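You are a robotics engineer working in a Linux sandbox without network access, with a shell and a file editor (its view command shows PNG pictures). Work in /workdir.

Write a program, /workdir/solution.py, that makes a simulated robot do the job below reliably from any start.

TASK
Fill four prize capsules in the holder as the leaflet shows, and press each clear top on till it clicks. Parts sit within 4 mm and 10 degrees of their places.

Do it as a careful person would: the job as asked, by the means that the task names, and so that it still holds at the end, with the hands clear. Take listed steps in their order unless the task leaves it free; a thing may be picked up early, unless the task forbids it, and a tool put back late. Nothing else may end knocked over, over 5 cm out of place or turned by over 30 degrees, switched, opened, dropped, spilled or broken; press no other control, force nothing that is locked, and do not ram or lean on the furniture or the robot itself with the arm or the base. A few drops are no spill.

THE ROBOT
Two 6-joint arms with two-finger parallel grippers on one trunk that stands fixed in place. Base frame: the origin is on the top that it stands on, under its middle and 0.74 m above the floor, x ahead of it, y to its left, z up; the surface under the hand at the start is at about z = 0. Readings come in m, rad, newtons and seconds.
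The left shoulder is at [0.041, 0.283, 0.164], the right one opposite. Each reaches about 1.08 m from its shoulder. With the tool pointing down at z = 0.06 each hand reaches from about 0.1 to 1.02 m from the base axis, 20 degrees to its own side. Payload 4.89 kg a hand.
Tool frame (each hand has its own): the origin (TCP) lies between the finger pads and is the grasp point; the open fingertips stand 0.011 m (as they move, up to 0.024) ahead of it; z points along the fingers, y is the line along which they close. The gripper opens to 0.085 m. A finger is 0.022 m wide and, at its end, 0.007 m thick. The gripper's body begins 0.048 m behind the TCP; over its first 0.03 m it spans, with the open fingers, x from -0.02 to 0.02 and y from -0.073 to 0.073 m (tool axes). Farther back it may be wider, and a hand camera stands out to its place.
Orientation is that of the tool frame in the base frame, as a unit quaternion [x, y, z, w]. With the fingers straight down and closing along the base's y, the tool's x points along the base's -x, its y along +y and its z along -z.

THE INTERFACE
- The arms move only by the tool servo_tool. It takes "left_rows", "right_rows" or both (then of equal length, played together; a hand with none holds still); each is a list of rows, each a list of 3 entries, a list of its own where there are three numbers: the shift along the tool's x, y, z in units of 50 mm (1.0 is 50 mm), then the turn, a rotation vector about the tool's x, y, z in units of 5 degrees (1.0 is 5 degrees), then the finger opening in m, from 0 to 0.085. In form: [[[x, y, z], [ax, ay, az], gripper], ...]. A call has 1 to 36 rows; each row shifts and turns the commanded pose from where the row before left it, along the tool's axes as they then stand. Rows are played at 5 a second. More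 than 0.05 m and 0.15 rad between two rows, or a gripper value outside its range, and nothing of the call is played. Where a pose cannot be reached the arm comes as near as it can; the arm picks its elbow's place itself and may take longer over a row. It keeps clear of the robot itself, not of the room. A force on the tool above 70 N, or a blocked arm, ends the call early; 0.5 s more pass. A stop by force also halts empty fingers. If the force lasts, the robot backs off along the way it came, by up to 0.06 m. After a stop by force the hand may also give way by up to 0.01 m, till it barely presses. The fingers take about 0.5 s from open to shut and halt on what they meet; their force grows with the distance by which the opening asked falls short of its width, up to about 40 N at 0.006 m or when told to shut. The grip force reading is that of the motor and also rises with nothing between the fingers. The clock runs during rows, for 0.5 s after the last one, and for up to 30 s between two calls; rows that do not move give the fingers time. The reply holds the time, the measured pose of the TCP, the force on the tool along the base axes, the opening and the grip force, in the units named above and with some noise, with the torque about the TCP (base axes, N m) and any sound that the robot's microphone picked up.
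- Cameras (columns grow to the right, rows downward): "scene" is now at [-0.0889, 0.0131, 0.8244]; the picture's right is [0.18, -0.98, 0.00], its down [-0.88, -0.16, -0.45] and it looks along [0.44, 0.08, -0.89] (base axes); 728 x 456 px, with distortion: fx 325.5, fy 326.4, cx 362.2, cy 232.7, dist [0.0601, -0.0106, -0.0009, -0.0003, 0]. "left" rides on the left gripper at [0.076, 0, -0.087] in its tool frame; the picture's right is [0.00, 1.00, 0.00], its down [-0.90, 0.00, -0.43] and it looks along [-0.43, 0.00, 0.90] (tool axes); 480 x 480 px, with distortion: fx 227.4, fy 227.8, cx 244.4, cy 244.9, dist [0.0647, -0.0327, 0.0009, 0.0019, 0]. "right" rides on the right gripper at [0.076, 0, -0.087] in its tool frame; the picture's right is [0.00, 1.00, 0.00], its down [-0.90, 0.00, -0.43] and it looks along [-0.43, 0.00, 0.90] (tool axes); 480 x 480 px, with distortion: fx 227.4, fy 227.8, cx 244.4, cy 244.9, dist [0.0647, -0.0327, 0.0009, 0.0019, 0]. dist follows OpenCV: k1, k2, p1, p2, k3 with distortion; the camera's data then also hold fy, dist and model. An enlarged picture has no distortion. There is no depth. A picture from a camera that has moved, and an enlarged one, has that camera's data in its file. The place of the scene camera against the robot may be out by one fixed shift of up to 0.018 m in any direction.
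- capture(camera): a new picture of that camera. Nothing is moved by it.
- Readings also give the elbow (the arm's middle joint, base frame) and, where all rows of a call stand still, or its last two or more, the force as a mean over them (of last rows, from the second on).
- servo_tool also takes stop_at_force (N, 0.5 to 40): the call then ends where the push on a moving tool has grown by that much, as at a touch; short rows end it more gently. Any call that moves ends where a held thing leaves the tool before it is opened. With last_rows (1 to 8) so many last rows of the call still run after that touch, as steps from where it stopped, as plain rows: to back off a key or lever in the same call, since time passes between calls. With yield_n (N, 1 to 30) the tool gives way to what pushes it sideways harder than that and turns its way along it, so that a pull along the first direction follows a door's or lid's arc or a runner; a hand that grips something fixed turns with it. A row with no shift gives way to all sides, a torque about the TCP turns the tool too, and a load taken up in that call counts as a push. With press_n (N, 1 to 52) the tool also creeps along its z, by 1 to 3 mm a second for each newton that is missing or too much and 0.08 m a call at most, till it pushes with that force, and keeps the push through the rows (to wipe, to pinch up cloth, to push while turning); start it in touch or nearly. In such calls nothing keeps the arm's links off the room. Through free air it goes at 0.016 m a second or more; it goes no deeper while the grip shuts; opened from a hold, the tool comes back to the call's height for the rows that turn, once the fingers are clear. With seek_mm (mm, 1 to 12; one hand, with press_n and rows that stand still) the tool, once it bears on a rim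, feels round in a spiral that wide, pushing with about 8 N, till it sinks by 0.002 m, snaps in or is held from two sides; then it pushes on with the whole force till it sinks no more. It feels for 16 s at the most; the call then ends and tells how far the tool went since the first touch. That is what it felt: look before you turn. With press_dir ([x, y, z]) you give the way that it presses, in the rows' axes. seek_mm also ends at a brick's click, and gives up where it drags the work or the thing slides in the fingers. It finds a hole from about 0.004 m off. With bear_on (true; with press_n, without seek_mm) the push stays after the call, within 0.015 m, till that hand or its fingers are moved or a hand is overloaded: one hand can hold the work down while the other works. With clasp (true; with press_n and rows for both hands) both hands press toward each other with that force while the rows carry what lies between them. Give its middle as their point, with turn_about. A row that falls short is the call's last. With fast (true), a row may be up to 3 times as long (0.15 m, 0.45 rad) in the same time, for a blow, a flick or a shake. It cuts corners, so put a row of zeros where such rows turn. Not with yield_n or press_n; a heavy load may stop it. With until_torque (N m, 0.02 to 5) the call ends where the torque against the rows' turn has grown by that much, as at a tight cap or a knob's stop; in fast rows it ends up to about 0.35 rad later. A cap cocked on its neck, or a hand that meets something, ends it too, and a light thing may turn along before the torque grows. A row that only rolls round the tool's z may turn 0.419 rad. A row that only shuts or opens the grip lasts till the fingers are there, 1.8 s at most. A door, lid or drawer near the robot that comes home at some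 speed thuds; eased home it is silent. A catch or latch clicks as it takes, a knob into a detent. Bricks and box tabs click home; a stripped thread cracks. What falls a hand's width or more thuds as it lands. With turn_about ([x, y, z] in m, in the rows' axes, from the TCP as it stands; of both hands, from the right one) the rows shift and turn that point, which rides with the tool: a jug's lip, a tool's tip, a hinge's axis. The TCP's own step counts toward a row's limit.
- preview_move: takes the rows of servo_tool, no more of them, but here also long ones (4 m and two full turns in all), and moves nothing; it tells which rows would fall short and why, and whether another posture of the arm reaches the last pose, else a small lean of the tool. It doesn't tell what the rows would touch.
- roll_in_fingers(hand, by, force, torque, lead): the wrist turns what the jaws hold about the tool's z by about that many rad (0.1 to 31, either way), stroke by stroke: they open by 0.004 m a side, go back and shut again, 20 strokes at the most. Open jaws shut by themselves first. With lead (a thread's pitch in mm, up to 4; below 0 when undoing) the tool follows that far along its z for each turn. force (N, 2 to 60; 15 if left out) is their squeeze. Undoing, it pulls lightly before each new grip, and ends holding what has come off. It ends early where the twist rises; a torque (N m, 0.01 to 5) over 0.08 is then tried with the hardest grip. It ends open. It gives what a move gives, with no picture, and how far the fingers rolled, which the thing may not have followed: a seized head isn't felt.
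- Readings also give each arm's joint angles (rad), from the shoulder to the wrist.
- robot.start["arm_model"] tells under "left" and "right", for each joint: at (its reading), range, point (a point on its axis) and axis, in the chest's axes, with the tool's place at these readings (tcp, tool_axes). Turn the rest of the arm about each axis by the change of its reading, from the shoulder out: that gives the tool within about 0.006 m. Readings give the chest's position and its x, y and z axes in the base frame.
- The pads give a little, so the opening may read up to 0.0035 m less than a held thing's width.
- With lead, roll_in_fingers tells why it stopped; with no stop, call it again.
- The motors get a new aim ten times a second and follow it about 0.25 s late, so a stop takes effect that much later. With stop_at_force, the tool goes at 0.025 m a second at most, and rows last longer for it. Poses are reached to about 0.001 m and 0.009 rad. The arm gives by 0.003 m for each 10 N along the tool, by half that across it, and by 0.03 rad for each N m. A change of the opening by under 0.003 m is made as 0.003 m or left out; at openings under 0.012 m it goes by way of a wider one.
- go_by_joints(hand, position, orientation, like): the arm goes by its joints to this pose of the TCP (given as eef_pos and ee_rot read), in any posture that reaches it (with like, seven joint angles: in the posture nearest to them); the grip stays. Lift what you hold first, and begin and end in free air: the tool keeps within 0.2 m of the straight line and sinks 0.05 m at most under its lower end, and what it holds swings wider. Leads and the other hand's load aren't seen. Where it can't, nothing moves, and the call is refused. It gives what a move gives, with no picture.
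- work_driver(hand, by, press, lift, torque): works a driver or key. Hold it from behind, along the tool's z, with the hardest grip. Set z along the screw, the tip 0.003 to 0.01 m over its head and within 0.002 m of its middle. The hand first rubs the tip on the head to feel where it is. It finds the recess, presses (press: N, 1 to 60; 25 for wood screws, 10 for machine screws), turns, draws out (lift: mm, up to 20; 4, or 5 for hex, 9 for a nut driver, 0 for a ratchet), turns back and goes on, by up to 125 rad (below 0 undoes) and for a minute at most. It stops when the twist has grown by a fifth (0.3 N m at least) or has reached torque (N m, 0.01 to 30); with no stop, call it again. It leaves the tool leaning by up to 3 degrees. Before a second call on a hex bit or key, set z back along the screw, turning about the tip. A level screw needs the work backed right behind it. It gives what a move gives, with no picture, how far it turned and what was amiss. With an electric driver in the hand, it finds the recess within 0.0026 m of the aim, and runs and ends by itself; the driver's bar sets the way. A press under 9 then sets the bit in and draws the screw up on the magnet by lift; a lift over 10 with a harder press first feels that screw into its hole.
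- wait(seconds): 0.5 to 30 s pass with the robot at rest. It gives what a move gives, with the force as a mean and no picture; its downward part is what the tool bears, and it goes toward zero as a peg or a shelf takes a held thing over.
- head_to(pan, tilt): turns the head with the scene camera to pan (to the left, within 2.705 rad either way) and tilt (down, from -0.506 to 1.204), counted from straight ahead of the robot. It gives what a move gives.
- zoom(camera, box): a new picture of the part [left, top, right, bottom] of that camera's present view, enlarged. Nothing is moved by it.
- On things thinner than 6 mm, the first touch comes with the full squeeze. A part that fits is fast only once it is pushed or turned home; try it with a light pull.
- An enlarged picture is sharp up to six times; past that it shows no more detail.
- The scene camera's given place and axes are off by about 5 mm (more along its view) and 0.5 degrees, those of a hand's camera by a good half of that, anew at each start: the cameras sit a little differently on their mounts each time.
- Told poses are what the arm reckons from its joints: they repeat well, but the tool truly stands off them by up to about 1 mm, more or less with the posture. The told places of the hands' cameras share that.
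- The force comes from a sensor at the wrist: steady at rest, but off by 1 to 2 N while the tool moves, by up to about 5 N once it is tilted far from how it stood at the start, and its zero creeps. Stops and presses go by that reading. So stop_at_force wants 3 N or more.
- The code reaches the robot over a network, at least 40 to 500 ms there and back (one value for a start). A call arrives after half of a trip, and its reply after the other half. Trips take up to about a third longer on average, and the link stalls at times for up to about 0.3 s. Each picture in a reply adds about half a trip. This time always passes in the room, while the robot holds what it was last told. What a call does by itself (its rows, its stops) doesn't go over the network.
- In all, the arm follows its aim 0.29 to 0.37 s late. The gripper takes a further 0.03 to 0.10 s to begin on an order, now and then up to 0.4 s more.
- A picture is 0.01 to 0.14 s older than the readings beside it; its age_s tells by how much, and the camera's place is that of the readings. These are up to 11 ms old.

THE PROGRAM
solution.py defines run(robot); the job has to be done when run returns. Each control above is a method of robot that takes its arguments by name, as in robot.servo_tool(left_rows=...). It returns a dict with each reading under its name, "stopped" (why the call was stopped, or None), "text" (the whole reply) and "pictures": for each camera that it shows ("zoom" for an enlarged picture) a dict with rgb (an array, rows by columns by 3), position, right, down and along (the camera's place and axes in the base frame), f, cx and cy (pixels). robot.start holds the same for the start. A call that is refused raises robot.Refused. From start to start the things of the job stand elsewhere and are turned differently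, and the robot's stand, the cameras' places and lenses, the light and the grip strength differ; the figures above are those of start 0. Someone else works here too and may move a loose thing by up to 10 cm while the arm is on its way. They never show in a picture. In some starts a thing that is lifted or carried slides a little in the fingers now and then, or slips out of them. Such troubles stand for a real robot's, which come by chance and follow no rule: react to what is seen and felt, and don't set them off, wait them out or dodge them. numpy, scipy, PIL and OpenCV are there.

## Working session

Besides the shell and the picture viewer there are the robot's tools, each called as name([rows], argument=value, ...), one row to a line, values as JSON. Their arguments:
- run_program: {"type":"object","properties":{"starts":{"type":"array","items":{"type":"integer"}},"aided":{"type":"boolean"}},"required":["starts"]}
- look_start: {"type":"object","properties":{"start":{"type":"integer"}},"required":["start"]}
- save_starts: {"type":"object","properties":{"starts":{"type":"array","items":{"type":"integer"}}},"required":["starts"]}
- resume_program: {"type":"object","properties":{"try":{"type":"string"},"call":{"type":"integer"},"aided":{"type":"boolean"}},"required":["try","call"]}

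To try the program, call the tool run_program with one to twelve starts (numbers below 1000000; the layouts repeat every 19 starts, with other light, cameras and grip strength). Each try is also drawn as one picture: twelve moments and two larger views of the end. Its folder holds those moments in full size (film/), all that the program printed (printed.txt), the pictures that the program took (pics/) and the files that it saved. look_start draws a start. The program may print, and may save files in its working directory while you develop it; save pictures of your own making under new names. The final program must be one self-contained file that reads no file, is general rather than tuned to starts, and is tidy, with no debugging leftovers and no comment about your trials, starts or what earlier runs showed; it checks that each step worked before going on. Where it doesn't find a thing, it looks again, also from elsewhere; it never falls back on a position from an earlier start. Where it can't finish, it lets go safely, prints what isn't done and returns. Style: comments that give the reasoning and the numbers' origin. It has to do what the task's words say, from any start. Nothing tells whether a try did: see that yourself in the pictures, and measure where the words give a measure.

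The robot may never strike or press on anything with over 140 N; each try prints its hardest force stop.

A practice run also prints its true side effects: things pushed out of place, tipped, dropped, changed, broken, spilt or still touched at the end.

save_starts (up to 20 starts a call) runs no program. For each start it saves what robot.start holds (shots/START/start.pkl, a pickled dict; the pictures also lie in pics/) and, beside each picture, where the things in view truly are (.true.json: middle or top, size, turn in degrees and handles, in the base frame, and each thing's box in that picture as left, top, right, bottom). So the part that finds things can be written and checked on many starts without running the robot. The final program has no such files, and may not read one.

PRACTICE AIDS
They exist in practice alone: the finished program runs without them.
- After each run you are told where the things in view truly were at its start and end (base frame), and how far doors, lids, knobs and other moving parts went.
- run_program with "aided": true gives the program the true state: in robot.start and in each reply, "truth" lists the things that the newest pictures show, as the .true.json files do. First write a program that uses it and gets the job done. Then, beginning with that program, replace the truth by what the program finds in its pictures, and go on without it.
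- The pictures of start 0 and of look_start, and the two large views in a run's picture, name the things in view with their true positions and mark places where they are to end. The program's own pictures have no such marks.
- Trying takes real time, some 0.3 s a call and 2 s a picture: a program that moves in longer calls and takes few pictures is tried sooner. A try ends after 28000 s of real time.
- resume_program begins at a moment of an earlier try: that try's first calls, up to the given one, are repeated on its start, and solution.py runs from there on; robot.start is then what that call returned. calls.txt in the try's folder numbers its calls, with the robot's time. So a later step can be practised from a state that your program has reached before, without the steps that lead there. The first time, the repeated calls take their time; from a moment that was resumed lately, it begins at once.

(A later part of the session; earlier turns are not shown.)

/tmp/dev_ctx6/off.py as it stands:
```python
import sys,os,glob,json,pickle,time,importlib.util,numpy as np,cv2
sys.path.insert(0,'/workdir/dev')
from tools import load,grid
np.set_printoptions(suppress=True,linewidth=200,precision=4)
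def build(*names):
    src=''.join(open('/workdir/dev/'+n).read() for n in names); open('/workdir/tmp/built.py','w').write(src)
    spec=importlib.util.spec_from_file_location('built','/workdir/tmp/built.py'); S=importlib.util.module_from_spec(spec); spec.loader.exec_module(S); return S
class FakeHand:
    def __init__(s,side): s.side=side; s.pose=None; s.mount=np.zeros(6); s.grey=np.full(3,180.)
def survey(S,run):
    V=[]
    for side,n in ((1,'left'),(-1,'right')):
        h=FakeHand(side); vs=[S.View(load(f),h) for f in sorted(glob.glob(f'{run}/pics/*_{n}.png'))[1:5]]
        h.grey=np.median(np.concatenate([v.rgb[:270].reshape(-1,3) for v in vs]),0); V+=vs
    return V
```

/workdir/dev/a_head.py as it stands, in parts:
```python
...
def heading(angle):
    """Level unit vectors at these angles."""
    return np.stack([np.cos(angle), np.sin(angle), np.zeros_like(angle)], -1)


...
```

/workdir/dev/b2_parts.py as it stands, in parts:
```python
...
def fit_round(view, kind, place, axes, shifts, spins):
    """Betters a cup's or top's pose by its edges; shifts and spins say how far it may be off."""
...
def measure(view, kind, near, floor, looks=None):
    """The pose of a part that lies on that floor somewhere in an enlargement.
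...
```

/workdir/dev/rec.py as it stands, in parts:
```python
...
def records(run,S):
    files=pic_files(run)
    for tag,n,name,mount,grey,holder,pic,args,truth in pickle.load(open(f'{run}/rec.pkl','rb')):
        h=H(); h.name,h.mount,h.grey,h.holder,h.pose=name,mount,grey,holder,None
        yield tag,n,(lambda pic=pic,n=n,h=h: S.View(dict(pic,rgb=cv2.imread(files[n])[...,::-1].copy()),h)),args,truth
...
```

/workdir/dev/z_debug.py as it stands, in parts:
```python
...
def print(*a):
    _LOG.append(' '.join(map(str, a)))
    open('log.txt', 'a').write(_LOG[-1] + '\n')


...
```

View /workdir/tmp/a.png

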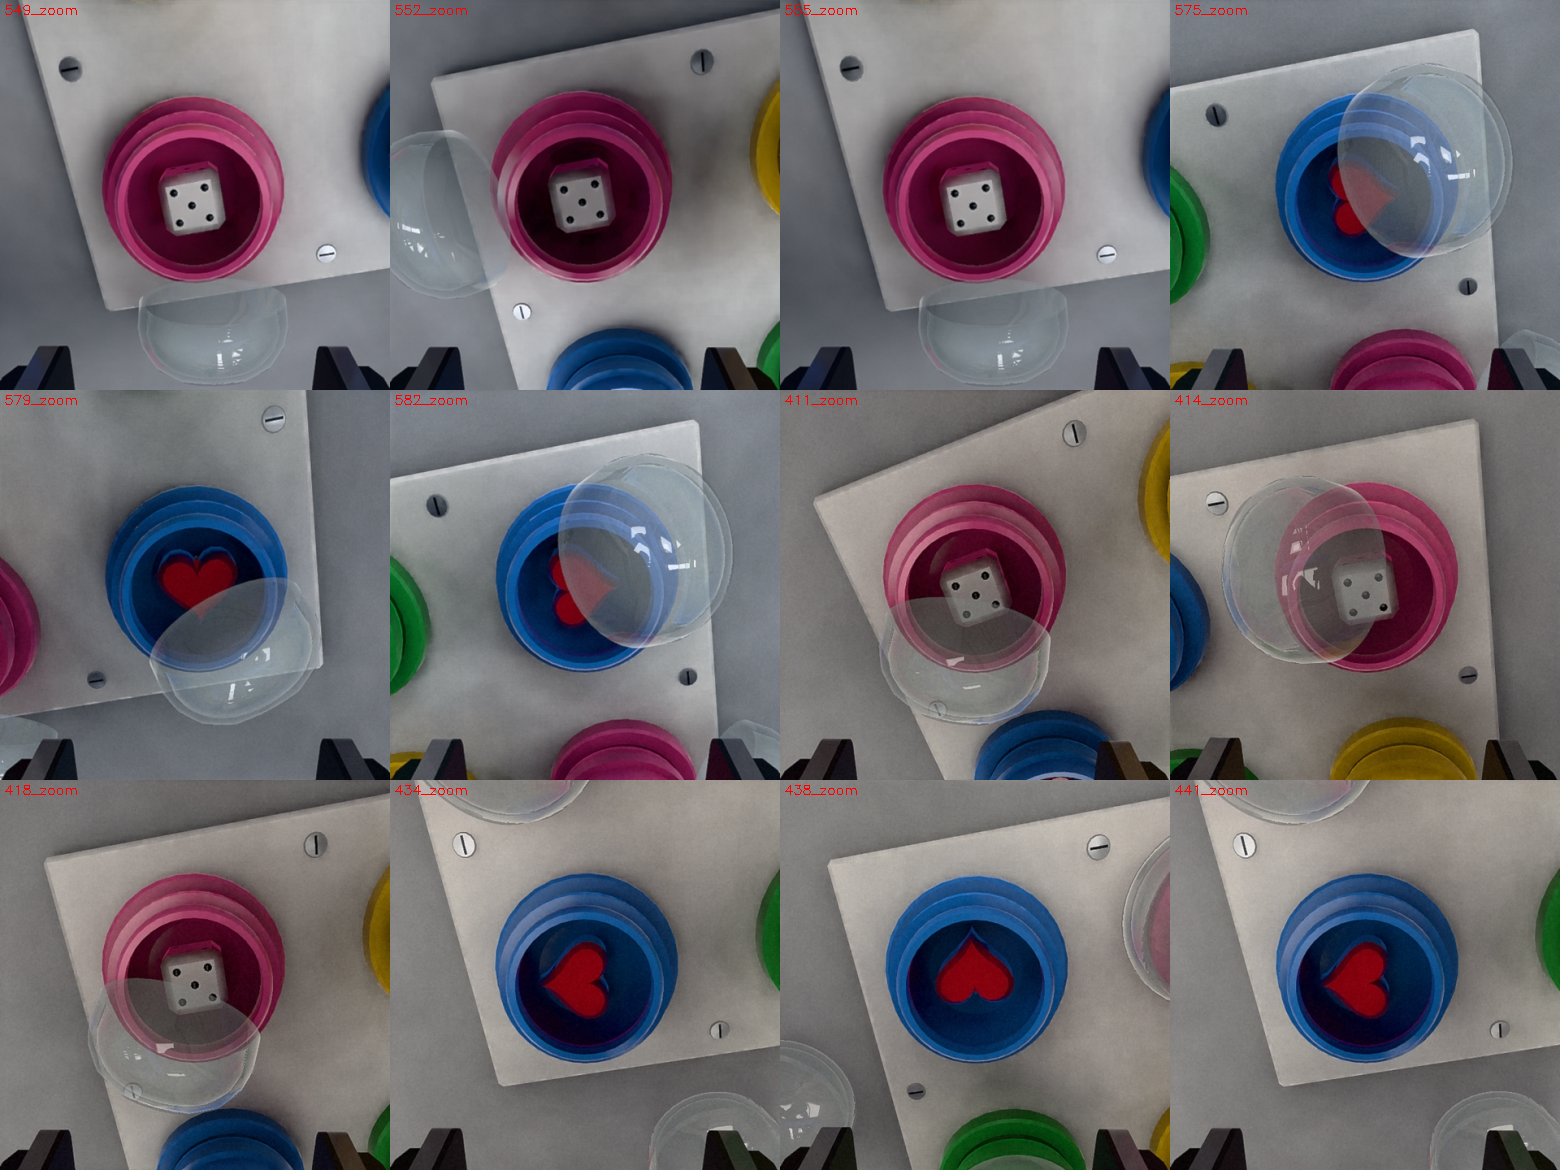

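```bash
cd /workdir; cat > tmp/t43.py <<'EOF'
import sys,glob,itertools,time; sys.path.insert(0,'/workdir/dev')
from off import *; import rec
from multiprocessing import Pool
S=build('a_head.py','b1_view.py','b2_parts.py')
def hooked(view,ring):
    out=[]
    for aside,height,count in ((0.025,0.036,12),(0.049,0.027,20)):
        for way in S.heading(np.arange(count)*2*np.pi/count):
            axes=cv2.Rodrigues(0.83*np.cross(S.UP,way))[0]
            out.append(S.fit_round(view,'top',np.r_[ring[:2],height]+aside*way,axes,np.diag([0.004,0.004,0.002]),np.array([0.2*S.UP,0.05*np.cross(S.UP,way)])))
    return max(out,key=lambda s:s.quality)
def one(a):
    run,ns=a; out=[]; done=set()
    for tag,n,view,args,truth in rec.records(run,S):
        if (tag=='top' or n in ns) and n not in done:
            done.add(n); v=view(); t0=time.time(); ring=args[1]; s=hooked(v,ring); dt=time.time()-t0
            m=S.measure(v,'top',ring,0.008)
            t=[a for a in truth or [] if 'top' in a['name']]; t=min(t,key=lambda a:np.linalg.norm(a['centre']-ring)) if t else None
            out.append(f"{run[-3:]} {n} {dt:.1f}s q {s.quality:.2f} (plain {m.quality:.2f}) at {np.round((s.place-ring)*1e3)} tilt {np.degrees(np.arccos(s.axes[2,2])):.0f} | true {t and np.round((t['centre']-ring)*1e3)} {t and t['tilt']}")
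    return out
if __name__=='__main__':
  for o in Pool(2).map(one,[(r,()) for r in sorted(glob.glob('/workdir/runs/063_*'))]+[('/workdir/runs/059_start116',(383,386,389,392,458,461,528,531,608))]): print('\n'.join(o))
EOF
python3 tmp/t43.py
```

```text
150 446 0.8s q 0.45 (plain 0.41) at [-16. -46.  19.] tilt 47 | true [92.  5.  6.] 180
150 449 0.8s q 0.43 (plain 0.45) at [ 28. -40.  19.] tilt 48 | true [92.  5.  6.] 180
150 452 0.8s q 0.42 (plain 0.45) at [-38.  30.  19.] tilt 47 | true [92.  5.  6.] 180
150 497 0.8s q 0.72 (plain 0.53) at [-49.   1.  19.] tilt 47 | true [-49.   3.  19.] 45
150 500 0.8s q 0.45 (plain 0.53) at [-49.   2.  19.] tilt 47 | true [-49.   3.  19.] 45
150 503 0.8s q 0.72 (plain 0.48) at [-49.   1.  19.] tilt 47 | true [-49.   3.  19.] 45
150 522 0.8s q 0.75 (plain 0.48) at [-23. -11.  28.] tilt 47 | true [-24. -11.  28.] 47
150 525 0.8s q 0.73 (plain 0.48) at [-23. -11.  28.] tilt 47 | true [-24. -11.  28.] 47
150 528 0.8s q 0.73 (plain 0.46) at [-23. -11.  28.] tilt 47 | true [-24. -11.  28.] 47
151 334 0.8s q 0.50 (plain 0.35) at [ 28. -35.  19.] tilt 48 | true None None
152 345 0.8s q 0.53 (plain 0.43) at [31. 39. 19.] tilt 47 | true None None
153 307 0.8s q 0.42 (plain 0.41) at [50. -3. 19.] tilt 47 | true [28. 84.  6.] 180
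153 310 0.8s q 0.60 (plain 0.51) at [38. 32. 19.] tilt 48 | true [28. 84.  6.] 180
153 313 0.8s q 0.45 (plain 0.44) at [ 40. -28.  19.] tilt 47 | true [28. 84.  6.] 180
153 345 0.8s q 0.52 (plain 0.48) at [  0. -49.  19.] tilt 48 | true [ 1.  1. 37.] 0
153 348 0.8s q 0.47 (plain 0.35) at [50.  0. 19.] tilt 48 | true [ 1.  1. 37.] 0
153 351 0.8s q 0.52 (plain 0.52) at [-39. -29.  19.] tilt 48 | true [ 1.  1. 37.] 0
153 367 0.8s q 0.63 (plain 0.53) at [-12. -21.  28.] tilt 47 | true [-11. -21.  28.] 49
153 370 0.9s q 0.70 (plain 0.47) at [-12. -21.  28.] tilt 48 | true [-11. -21.  28.] 49
153 373 0.8s q 0.63 (plain 0.55) at [-12. -21.  28.] tilt 47 | true [-11. -21.  28.] 49
153 389 0.8s q 0.50 (plain 0.51) at [  1. -47.  18.] tilt 48 | true [-11.  63.  28.] 49
153 392 0.8s q 0.50 (plain 0.47) at [46. 16. 19.] tilt 48 | true [-11.  63.  28.] 49
153 395 0.8s q 0.48 (plain 0.53) at [-28. -40.  19.] tilt 47 | true [-11.  63.  28.] 49
116 383 0.8s q 0.73 (plain 0.40) at [22. -8. 28.] tilt 47 | true [22. -8. 28.] 49
116 386 0.9s q 0.53 (plain 0.46) at [ 40. -29.  19.] tilt 47 | true [106.  -8.  28.] 49
116 389 0.8s q 0.48 (plain 0.00) at [  1. -50.  19.] tilt 48 | true [22. 76. 28.] 49
116 392 0.8s q 0.43 (plain 0.00) at [  9. -47.  19.] tilt 47 | true [106.  76.  28.] 49
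116 458 0.8s q 0.50 (plain 0.35) at [-35.  31.  19.] tilt 48 | true [13. 80. 23.] 107
116 461 0.8s q 0.47 (plain 0.00) at [-39.  29.  19.] tilt 47 | true [ 56. -84.   6.] 0
116 528 0.8s q 0.55 (plain 0.48) at [-40.  29.  19.] tilt 48 | true [ 42. -59.  16.] 157
116 531 0.9s q 0.47 (plain 0.41) at [-39.  30.  19.] tilt 48 | true [42. 25. 16.] 157
116 608 0.8s q 0.42 (plain 0.37) at [-47.  15.  19.] tilt 48 | true [42. 25. 16.] 157
```

```bash
cd /workdir; ls; ls dev; wc -l dev/*.py; cat dev/build.sh
```

```text
dev
pics
runs
shots
solution.py
start0
tmp
a_head.py
b1_view.py
b2_parts.py
base0.py
build.sh
c_move.py
d_survey.py
e_job.py
ed.py
mock.py
off.py
rec.py
resume.py
tools.py
x_base.py
x_drop.py
x_drop2.py
x_exp1.py
x_exp2.py
x_heart.py
x_jolt.py
x_rounds.py
x_tops.py
x_tumble.py
z_debug.py
    73 dev/a_head.py
   168 dev/b1_view.py
   342 dev/b2_parts.py
    63 dev/base0.py
   321 dev/c_move.py
   243 dev/d_survey.py
   703 dev/e_job.py
     7 dev/ed.py
    74 dev/mock.py
    15 dev/off.py
    24 dev/rec.py
     7 dev/resume.py
     9 dev/tools.py
    87 dev/x_base.py
    61 dev/x_drop.py
    97 dev/x_drop2.py
   134 dev/x_exp1.py
    43 dev/x_exp2.py
    48 dev/x_heart.py
    50 dev/x_jolt.py
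    26 dev/x_rounds.py
    27 dev/x_tops.py
     6 dev/x_tumble.py
   302 dev/z_debug.py
  2930 total
#!/bin/bash
cd /workdir/dev
cat a_head.py b1_view.py b2_parts.py c_move.py d_survey.py e_job.py > ../solution.py
[ "$1" = final ] || cat z_debug.py >> ../solution.py
python3 -c "import ast;ast.parse(open('/workdir/solution.py').read())"
```

```bash
cd /workdir; cat dev/b2_parts.py
```

```text
# ------------------------------------------------------------------ the parts
# A part's frame lies in its middle, z up.  In its place a prize's x is that of the holder:
# the heart's cleft, the looped point of star and flower and a three of the die face that way.

Sight = collections.namedtuple('Sight', 'place axes quality')


def slab(outline):
    """A prize as four layers of its outline: 15 mm thick, with bevelled faces."""
    return np.array([scale * outline + height * UP for scale, height in
                     ((0.87, -0.0075), (1.0, -0.0055), (1.0, 0.0055), (0.87, 0.0075))])


def five_fold(*corners):
    """An outline from the corners (degrees, radius) of one of its five points."""
    return np.array([radius * heading(np.radians(72 * k + angle)) for k in range(5) for angle, radius in corners])


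def heart_outline():
    """The usual heart curve, 23 mm wide."""
    t = np.arange(24) * np.pi / 12
    ahead = 13 * np.cos(t) - 5 * np.cos(2 * t) - 2 * np.cos(3 * t) - np.cos(4 * t) + 2.5
    return 0.00073 * np.column_stack([ahead, 16 * np.sin(t) ** 3, 0 * t])


def die_pips():
    """Each pip as (normal of its face, outline): five on top, twos and threes round about."""
    pips = [((0, 0, 1), (a, b, 0)) for a, b in ((0, 0), (1, 1), (1, -1), (-1, 1), (-1, -1))]
    pips += [((s, 0, 0), (0, -a, a)) for s in (1, -1) for a in (-1, 0, 1)]
    pips += [((0, s, 0), (a, 0, a)) for s in (1, -1) for a in (-1, 1)]
    circle = 0.0011 * heading(np.arange(8) * np.pi / 4)
    return [(np.array(normal), 0.009 * np.array(normal) + 0.0045 * np.array(spot)
             + np.roll(circle, np.flatnonzero(normal)[0] + 1, axis=1)) for normal, spot in pips]


def on_edge(outline):
    """The ways in which a slab can stand on the long sides of its outline's hull."""
    hull = outline[cv2.convexHull(outline[:, :2].astype(np.float32), returnPoints=False)[:, 0]]
    sides = np.roll(hull, -1, axis=0) - hull
    longest = sides[np.argsort(-length(sides))[:3]]
    return [np.array([side / length(side), -UP, np.cross(UP, side / length(side))]) for side in longest]


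class Model:
    """A kind of part.

    It looks alike after a turn by period, can lie tumbled in those ways, and has that width
    between the fingers at the height of its waist.  Round parts have outlines to fit edges to.
    """

    def __init__(self, points, period, tumbled, width, waist, outlines=()):
        self.points, self.period, self.tumbled = points, period, tumbled
        self.width, self.waist, self.outlines = width, waist, outlines
        self.radius = length(points[..., :2]).max()

    def depth(self, axes):
        """How far it reaches below its middle when turned so."""
        return -(self.points @ axes[2]).min()


def build_models():
    over = np.diag([1.0, -1.0, -1.0])
    bowl = turned_body((0.014, 0), (0.0195, 0.005), (0.0235, 0.011), (CUP_RADIUS, 0.016),
                       (CUP_RADIUS, 0.02), (0.021, CUP_HEIGHT)) - CUP_HEIGHT / 2 * UP
    lip = turned_body((LIP_INSIDE, CUP_HEIGHT / 2))
    dome = turned_body((TOP_RADIUS, 0), *[(TOP_RADIUS * np.cos(a), 0.007 + 0.02 * np.sin(a))
                                          for a in np.linspace(0, np.pi / 2, 14)]) - TOP_HEIGHT / 2 * UP
    cube = 0.009 * np.array(list(itertools.product((-1, 1), repeat=3)))
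    models = dict.fromkeys(RINGS, Model(bowl, 0, [over], 2 * CUP_RADIUS, 0.006, (bowl, lip)))
    models['top'] = Model(dome, 0, [over], 2 * TOP_RADIUS, -0.0095, (dome,))
    models['die'] = Model(cube, np.pi / 2, [turn for turn in Rotation.create_group('O').as_matrix()
                                            if turn[2, 2] < 0.5], 0.018, 0.0)
    models['heart'] = Model(slab(heart_outline()), 2 * np.pi, on_edge(heart_outline()), 0.021, 0.0)
    for name, outline in (('star', five_fold((0, 0.012), (36, 0.0057))),
                          ('flower', five_fold((-12.5, 0.0102), (0, 0.0115), (12.5, 0.0102), (36, 0.0067)))):
        models[name] = Model(slab(outline), 2 * np.pi / 5, on_edge(outline)[:1], 0.021, 0.0)
    return models


MODELS, PIPS = build_models(), die_pips()


def on_its_side(axes):
    return abs(axes[2, 2]) < 0.5


def yaw_of(axes):
    """The direction of a part's x, or of its z if it lies on its side."""
    x, y, _ = axes[:, 2 if on_its_side(axes) else 0]
    return np.arctan2(y, x)


def tint(image, first, second):
    return np.log((image[..., first] + 0.03) / (image[..., second] + 0.03))


def evidence(image, kind, scale):
    """From 0 to 1: how much each pixel speaks for that kind of part; scale is pixels to the metre."""
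    if kind == 'top':
        # The table seen through a top is about 2.5 % richer in green against red.
        # It fills under a third of the picture, so the middle of the rest is the table's own tint.
        soft = blurred(image, max(1.0, 0.0004 * scale))
        green, grey = tint(soft, 1, 0), ramp(saturation(soft), 0.16, 0.1) * ramp(soft.mean(2), 0.1, 0.2)
        return grey * ramp(green - np.percentile(green[grey >= grey.mean()], 40), 0.003, 0.022)
    if kind == 'die':
        # Pips are far darker than the white within 2 mm, whichever way one goes; shadows are not.
        light, reach = image.min(2), int(0.002 * scale)
        offsets = np.stack(np.mgrid[-reach:reach + 1, -reach:reach + 1], -1)
        lines = [((abs(offsets @ way) < 0.7) & (length(offsets) <= reach)).astype(np.uint8) for way in WAYS[:30:3]]
        white = np.min([cv2.morphologyEx(light, cv2.MORPH_CLOSE, line) for line in lines], 0)
        return ramp(light / (white + 0.01), 0.75, 0.45) * ramp(white, 0.06, 0.12)
    return likeness(image, kind)


def painted(view, kind, place, axes, shrink, walls):
    """How surely the part (of the die: its pips) would show in each pixel of the shrunk picture.

    That is 1 for what faces up, and the value of walls for the rest.
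    """
    mask = np.zeros([int(side * shrink) for side in view.rgb.shape[:2]], np.float32)

    def corners(points):
        return (((view.pixels(place + points @ axes.T) + 0.5) * shrink - 0.5) * 16).round().astype(np.int32)
    if kind == 'die':
        toward = (view.place - place) @ axes
        for normal, outline in PIPS:
            if normal @ toward > 0.009 + 0.12 * length(toward):
                cv2.fillPoly(mask, [corners(outline)], 1.0 if normal @ axes[2] > 0.6 else walls, shift=4)
    elif kind in PRIZES:
        layers = MODELS[kind].points
        following = np.roll(layers, -1, axis=1)
        facets = np.stack([layers[:-1], following[:-1], following[1:], layers[1:]], 2).reshape(-1, 4, 3)
        normals = np.cross(facets[:, 2] - facets[:, 0], facets[:, 3] - facets[:, 1])
        rises = np.r_[-axes[2, 2], axes[2, 2], normals @ axes[2] / length(normals)]
        polygons = [*corners(layers[[0, -1]]), *corners(facets)]
        for index in np.argsort(rises):
            cv2.fillPoly(mask, [polygons[index]], np.interp(rises[index], (0.3, 0.8), (walls, 1.0)), shift=4)
    else:
        cv2.fillConvexPoly(mask, cv2.convexHull(corners(MODELS[kind].points[::3])), 1.0, shift=4)
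    return mask


class Matcher:
    """Lays a part's silhouette over the evidence for it in an enlargement.

    Evidence within the silhouette votes for a pose, and evidence that is lacking there against it.
    In or over a cup a prize's walls take on the cup's colour, so their lack counts for little.
    """

    SHRINK = 0.5

    def __init__(self, view, kind, near, by_cup):
        self.view, self.kind, self.near, self.walls = view, kind, near, 0.15 if by_cup else 1.0
        self.image = cv2.resize(view.image(), None, fx=self.SHRINK, fy=self.SHRINK, interpolation=cv2.INTER_AREA)
        self.scale = view.scale(near) * self.SHRINK
        self.shown = evidence(self.image, kind, self.scale).astype(np.float32)

    def disc(self, radius):
        return cv2.getStructuringElement(cv2.MORPH_ELLIPSE, (2 * int(radius * self.scale) + 1,) * 2)

    def grain(self):
        """The direction of the streaks and creases on a prize.  If it stands on edge, they run from face to face."""
        within = cv2.erode(cv2.dilate(self.shown, self.disc(0.002)), self.disc(0.0035))
        down, right = np.gradient(blurred(np.sqrt(self.image.mean(2)), 1.5))
        angle = np.angle(-(within * (right + 1j * down) ** 2).sum()) / 2
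        way = self.view.on_level(self.view.pixels(self.near) + heading(angle)[:2], self.near[2]) - self.near
        return np.arctan2(way[1], way[0])

    def mask(self, place, axes):
        return painted(self.view, self.kind, place, axes, self.SHRINK, self.walls)

    def votes(self, place, axes):
        mask = self.mask(place, axes)
        return float(((mask + (mask > 0)) * self.shown).sum() - mask.sum())

    def rated(self, place, axes):
        """A sight whose quality is the overlap over the union, within 4 mm of the silhouette."""
        mask = self.mask(place, axes)
        around = cv2.dilate(mask, self.disc(0.007 if self.kind == 'die' else 0.004)) > 0
        union = self.shown[around].sum() + (mask * (1 - self.shown)).sum()
        return Sight(place, axes, self.shown[mask > 0].sum() / (union + 1))

    def slid(self, axes, floor):
        """The best place on that floor for the part turned so, as (votes, place, axes)."""
        place = np.r_[self.near[:2], floor + MODELS[self.kind].depth(axes)]
        mask = self.mask(place, axes)
        left, top, width, height = cv2.boundingRect((mask > 0).astype(np.uint8))
        if not width:
            return -np.inf, place, axes
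        mask = mask[top:top + height, left:left + width]
        _, votes, _, corner = cv2.minMaxLoc(cv2.matchTemplate(self.shown, mask + (mask > 0), cv2.TM_CCORR))
        pixel = self.view.pixels(place) + (np.array(corner) - [left, top]) / self.SHRINK
        return votes - mask.sum(), self.view.on_level(pixel, place[2]), axes

    def refined(self, place, axes, shifts, spins, doubt=0.0):
        """Betters the pose along those shifts and turns, as (votes, place, axes).

        Each of them must win that many votes to be made in full.
        """
        def moved(steps):
            return (place + steps[:len(shifts)] @ shifts,
                    cv2.Rodrigues(steps[len(shifts):] @ spins)[0] @ axes)
        count = len(shifts) + len(spins)
        best = minimize(lambda steps: doubt * abs(steps).sum() - self.votes(*moved(steps)), np.zeros(count),
                        method='Nelder-Mead', options=dict(
                            initial_simplex=np.vstack([np.zeros(count), np.eye(count)]) - 0.25,
                            xatol=0.05, fatol=2.0, maxfev=60 * count))
        return (-best.fun, *moved(best.x))

    def lying(self, rests, floor):
        """The best pose on that floor among those ways of lying, at any yaw."""
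        found = []
        for rest in rests:
            edgewise = self.kind != 'die' and on_its_side(rest)
            yaws = np.arange(0, 2 * np.pi if edgewise else MODELS[self.kind].period + 1e-6, 0.13)
            if edgewise and self.walls < 1:     # without its walls, the silhouette is nearly square
                yaws = self.grain() - yaw_of(rest) + np.array([0, np.pi])
            found.append(max((self.slid(about_z(yaw) @ rest, floor) for yaw in yaws), key=lambda entry: entry[0]))
        found.sort(key=lambda entry: -entry[0])
        found = [self.refined(place, axes, 0.001 * np.eye(3)[:2], 0.08 * UP[None]) for _, place, axes in found[:4]]
        return self.rated(*max(found, key=lambda entry: entry[0])[1:])


def fit_round(view, kind, place, axes, shifts, spins):
    """Betters a cup's or top's pose by its edges; shifts and spins say how far it may be off."""
    def moved(values):
        return place + values[:len(shifts)] @ shifts, cv2.Rodrigues(values[len(shifts):] @ spins)[0] @ axes

    def project(values, points):
        new_place, new_axes = moved(values)
        return view.pixels(new_place + points @ new_axes.T)
    image = np.sqrt(blurred(view.image(), 1.2))     # the root evens out light and shade
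    # A top's very edge shines, so the light drops just outside.  A cup is dark inside its lip, if that is up.
    edges = [(image.mean(2), -1)] if kind == 'top' else [(image, 0)] + [(image.mean(2), 1)] * int(axes[2, 2] > 0)
    outlines = [(*edge, points, project) for edge, points in zip(edges, MODELS[kind].outlines)]
    count = len(shifts) + len(spins)
    # A wide search can catch at the wrong one of several rims, and a narrow one can miss them all.
    values, share = max((fit_outlines(outlines, np.zeros(count), np.ones(count), (60, 30, 15, 8, 4, 3)[first:])
                         for first in (3, 1, 0)), key=lambda fit: fit[1])
    return Sight(*moved(values), share)


def lying_round(matcher, rests, floor):
    """The best pose of a cup or top that is that way up: level on that floor, or propped up on the holder."""
    view, kind, sight = matcher.view, matcher.kind, matcher.lying(rests, floor)
    level = fit_round(view, kind, sight.place, sight.axes, 0.003 * np.eye(3)[:2], NONE)
    # An empty ring fills two thirds of its cup's silhouette; the powers keep it from passing for the cup.
    power = 3 if kind in RINGS and floor > 0 else 1
    if level.quality < 0.65 and sight.quality > 0.3 and off_plate(view.hand.holder, sight.place) < 0.025:
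        shifts, tilts = (np.vstack([0 * UP, heading(np.arange(count) * 2 * np.pi / count)]) for count in (6, 4))
        askew = max((fit_round(view, kind, sight.place + 0.007 * shift + 0.004 * UP,
                               cv2.Rodrigues(0.3 * tilt)[0] @ sight.axes, 0.006 * np.eye(3), 0.2 * np.eye(3)[:2])
                     for shift in shifts for tilt in tilts), key=lambda fit: fit.quality)
        if askew.quality > max(0.5, level.quality + 0.1):
            return askew._replace(quality=askew.quality * matcher.rated(*askew[:2]).quality ** min(power, 2))
    return level._replace(quality=(level.quality + sight.quality ** power) / 2)


def hollow(view, sight):
    """Whether a cup shows its mouth there: just inside, it has 0.3 to 0.7 of the lip's brightness."""
    circles = turned_body((0.018, CUP_HEIGHT / 2), (0.0202, CUP_HEIGHT / 2)).reshape(2, -1, 3)
    inside, lip = sampled(view.image().mean(2), view.pixels(sight.place + circles @ sight.axes.T))
    return np.median(inside / (lip + 0.001)) < 0.75


def loop_side(view, kind, sight):
    """The turn from the sight's x to the point that bears the gold loop, or None if it is hidden."""
    image = view.image()
    hue = cv2.cvtColor(image, cv2.COLOR_RGB2HSV)[..., 0]
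    gold = (ramp(hue, 34, 39) * ramp(hue, 80, 70) * ramp(saturation(image), 0.15, 0.3)).astype(np.float32)
    turns = np.arange(5) * 2 * np.pi / 5
    # The loop stands out by about 1.4 mm at half height.
    spots = np.array(list(itertools.product(MODELS[kind].radius + np.array([0.0003, 0.0007, 0.0011]),
                                            (-0.0005, 0, 0.0005), (-0.002, 0, 0.002))))
    points = np.array([sight.place + spots @ (sight.axes @ about_z(turn)).T for turn in turns])
    seen = sampled(gold, view.pixels(points)).mean(1)
    return turns[seen.argmax()] if seen.max() > 0.08 + 2 * np.sort(seen)[-2] else None


def eye_side_up(view, sight):
    """The flower's sight, turned over if need be so that its one white middle is on the z side."""
    toward = np.sign((view.place - sight.place) @ sight.axes[:, 2])
    points = sight.place + turned_body((0.0015, 0.008 * toward)) @ sight.axes.T
    white = np.median(saturation(sampled(view.image(), view.pixels(points)[None]))) < 0.3
    return sight if white == (toward > 0) else sight._replace(axes=sight.axes * [1, -1, -1])


def inside_lip(view, cup):
    """The colours just inside the lip of the cup at that place."""
    points = cup + turned_body((0.016, CUP_HEIGHT / 2), (0.018, CUP_HEIGHT / 2))
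    return sampled(view.image(), view.pixels(points)[None])


def veiled(view, cup):
    """Whether a top lies on that cup: its sheen greys the deep colour inside the lip."""
    return np.median(saturation(inside_lip(view, cup))) < 0.5


def unveiled(view, cup):
    """The view without that sheen, which is nearly all that the cup shows of its weakest colour.

    Toward the top's crown the sheen is stronger, so the colours that remain are deepened too.
    """
    sheen = 0.9 * np.percentile(inside_lip(view, cup).min(2), 20)
    image = (view.image() - sheen).clip(0) / (1 - sheen / 0.9)
    image += 1.5 * (image - image.min(2, keepdims=True))
    return View(dict(view.picture, rgb=image * view.hand.grey / 0.7), view.hand)


def measure(view, kind, near, floor, looks=None):
    """The pose of a part that lies on that floor somewhere in an enlargement.

    It is guessed both upright and tumbled; looks collects a top's guesses from view to view.
    """
    matcher = Matcher(view, kind, near, floor > PLATE_TOP)
    ways = [about_z(k * np.pi / 2) for k in range(4 if kind == 'die' else 1)], MODELS[kind].tumbled
    sights = [matcher.lying(rests, floor) if kind in PRIZES else lying_round(matcher, rests, floor) for rests in ways]
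    if kind in RINGS:
        return sights[0 if hollow(view, sights[0]) else 1]
    # Parts mostly lie upright.  Where little shows of their walls, a tumbled pose has to fit clearly better.
    doubts = [0.0, 0.03 if kind == 'top' or floor > PLATE_TOP else 0.0]
    if kind == 'top' and looks is not None:
        # A clear bowl and a clear dome look much alike, but the wrong guess lies elsewhere from each side.
        looks.append([sight.place for sight in sights])
        doubts += 0.4 * ramp(length(np.array(looks) - looks[-1]).max(0), 0.002, 0.008)
    sight = sights[int(sights[1].quality - doubts[1] > sights[0].quality - doubts[0])]
    return eye_side_up(view, sight) if kind == 'flower' else sight


def measure_held(view, kind, place, axes, tool):
    """The pose of a held part that was expected there.  The pads let it slide and swing between them."""
    slides = tool.T[[0, 2]]
    if kind in PRIZES:
        matcher = Matcher(view, kind, place, True)
        fit = matcher.refined(place, axes, 0.002 * tool.T, 0.12 * tool.T[1:], 0.04 * matcher.mask(place, axes).sum())
        return matcher.rated(*fit[1:])
    # Edges catch from about 3 mm off, so the fit also starts from round about; to count, that must do clearly better.
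    near, *others = [fit_round(view, kind, start, axes, np.vstack([0.003 * slides, 0.001 * tool.T[1]]),
                               0.1 * tool.T[1:2]) for start in [place, *(place + 0.004 * WAYS[::10] @ slides)]]
    best = max(others, key=lambda sight: sight.quality)
    return best if best.quality > near.quality + 0.1 else near
```

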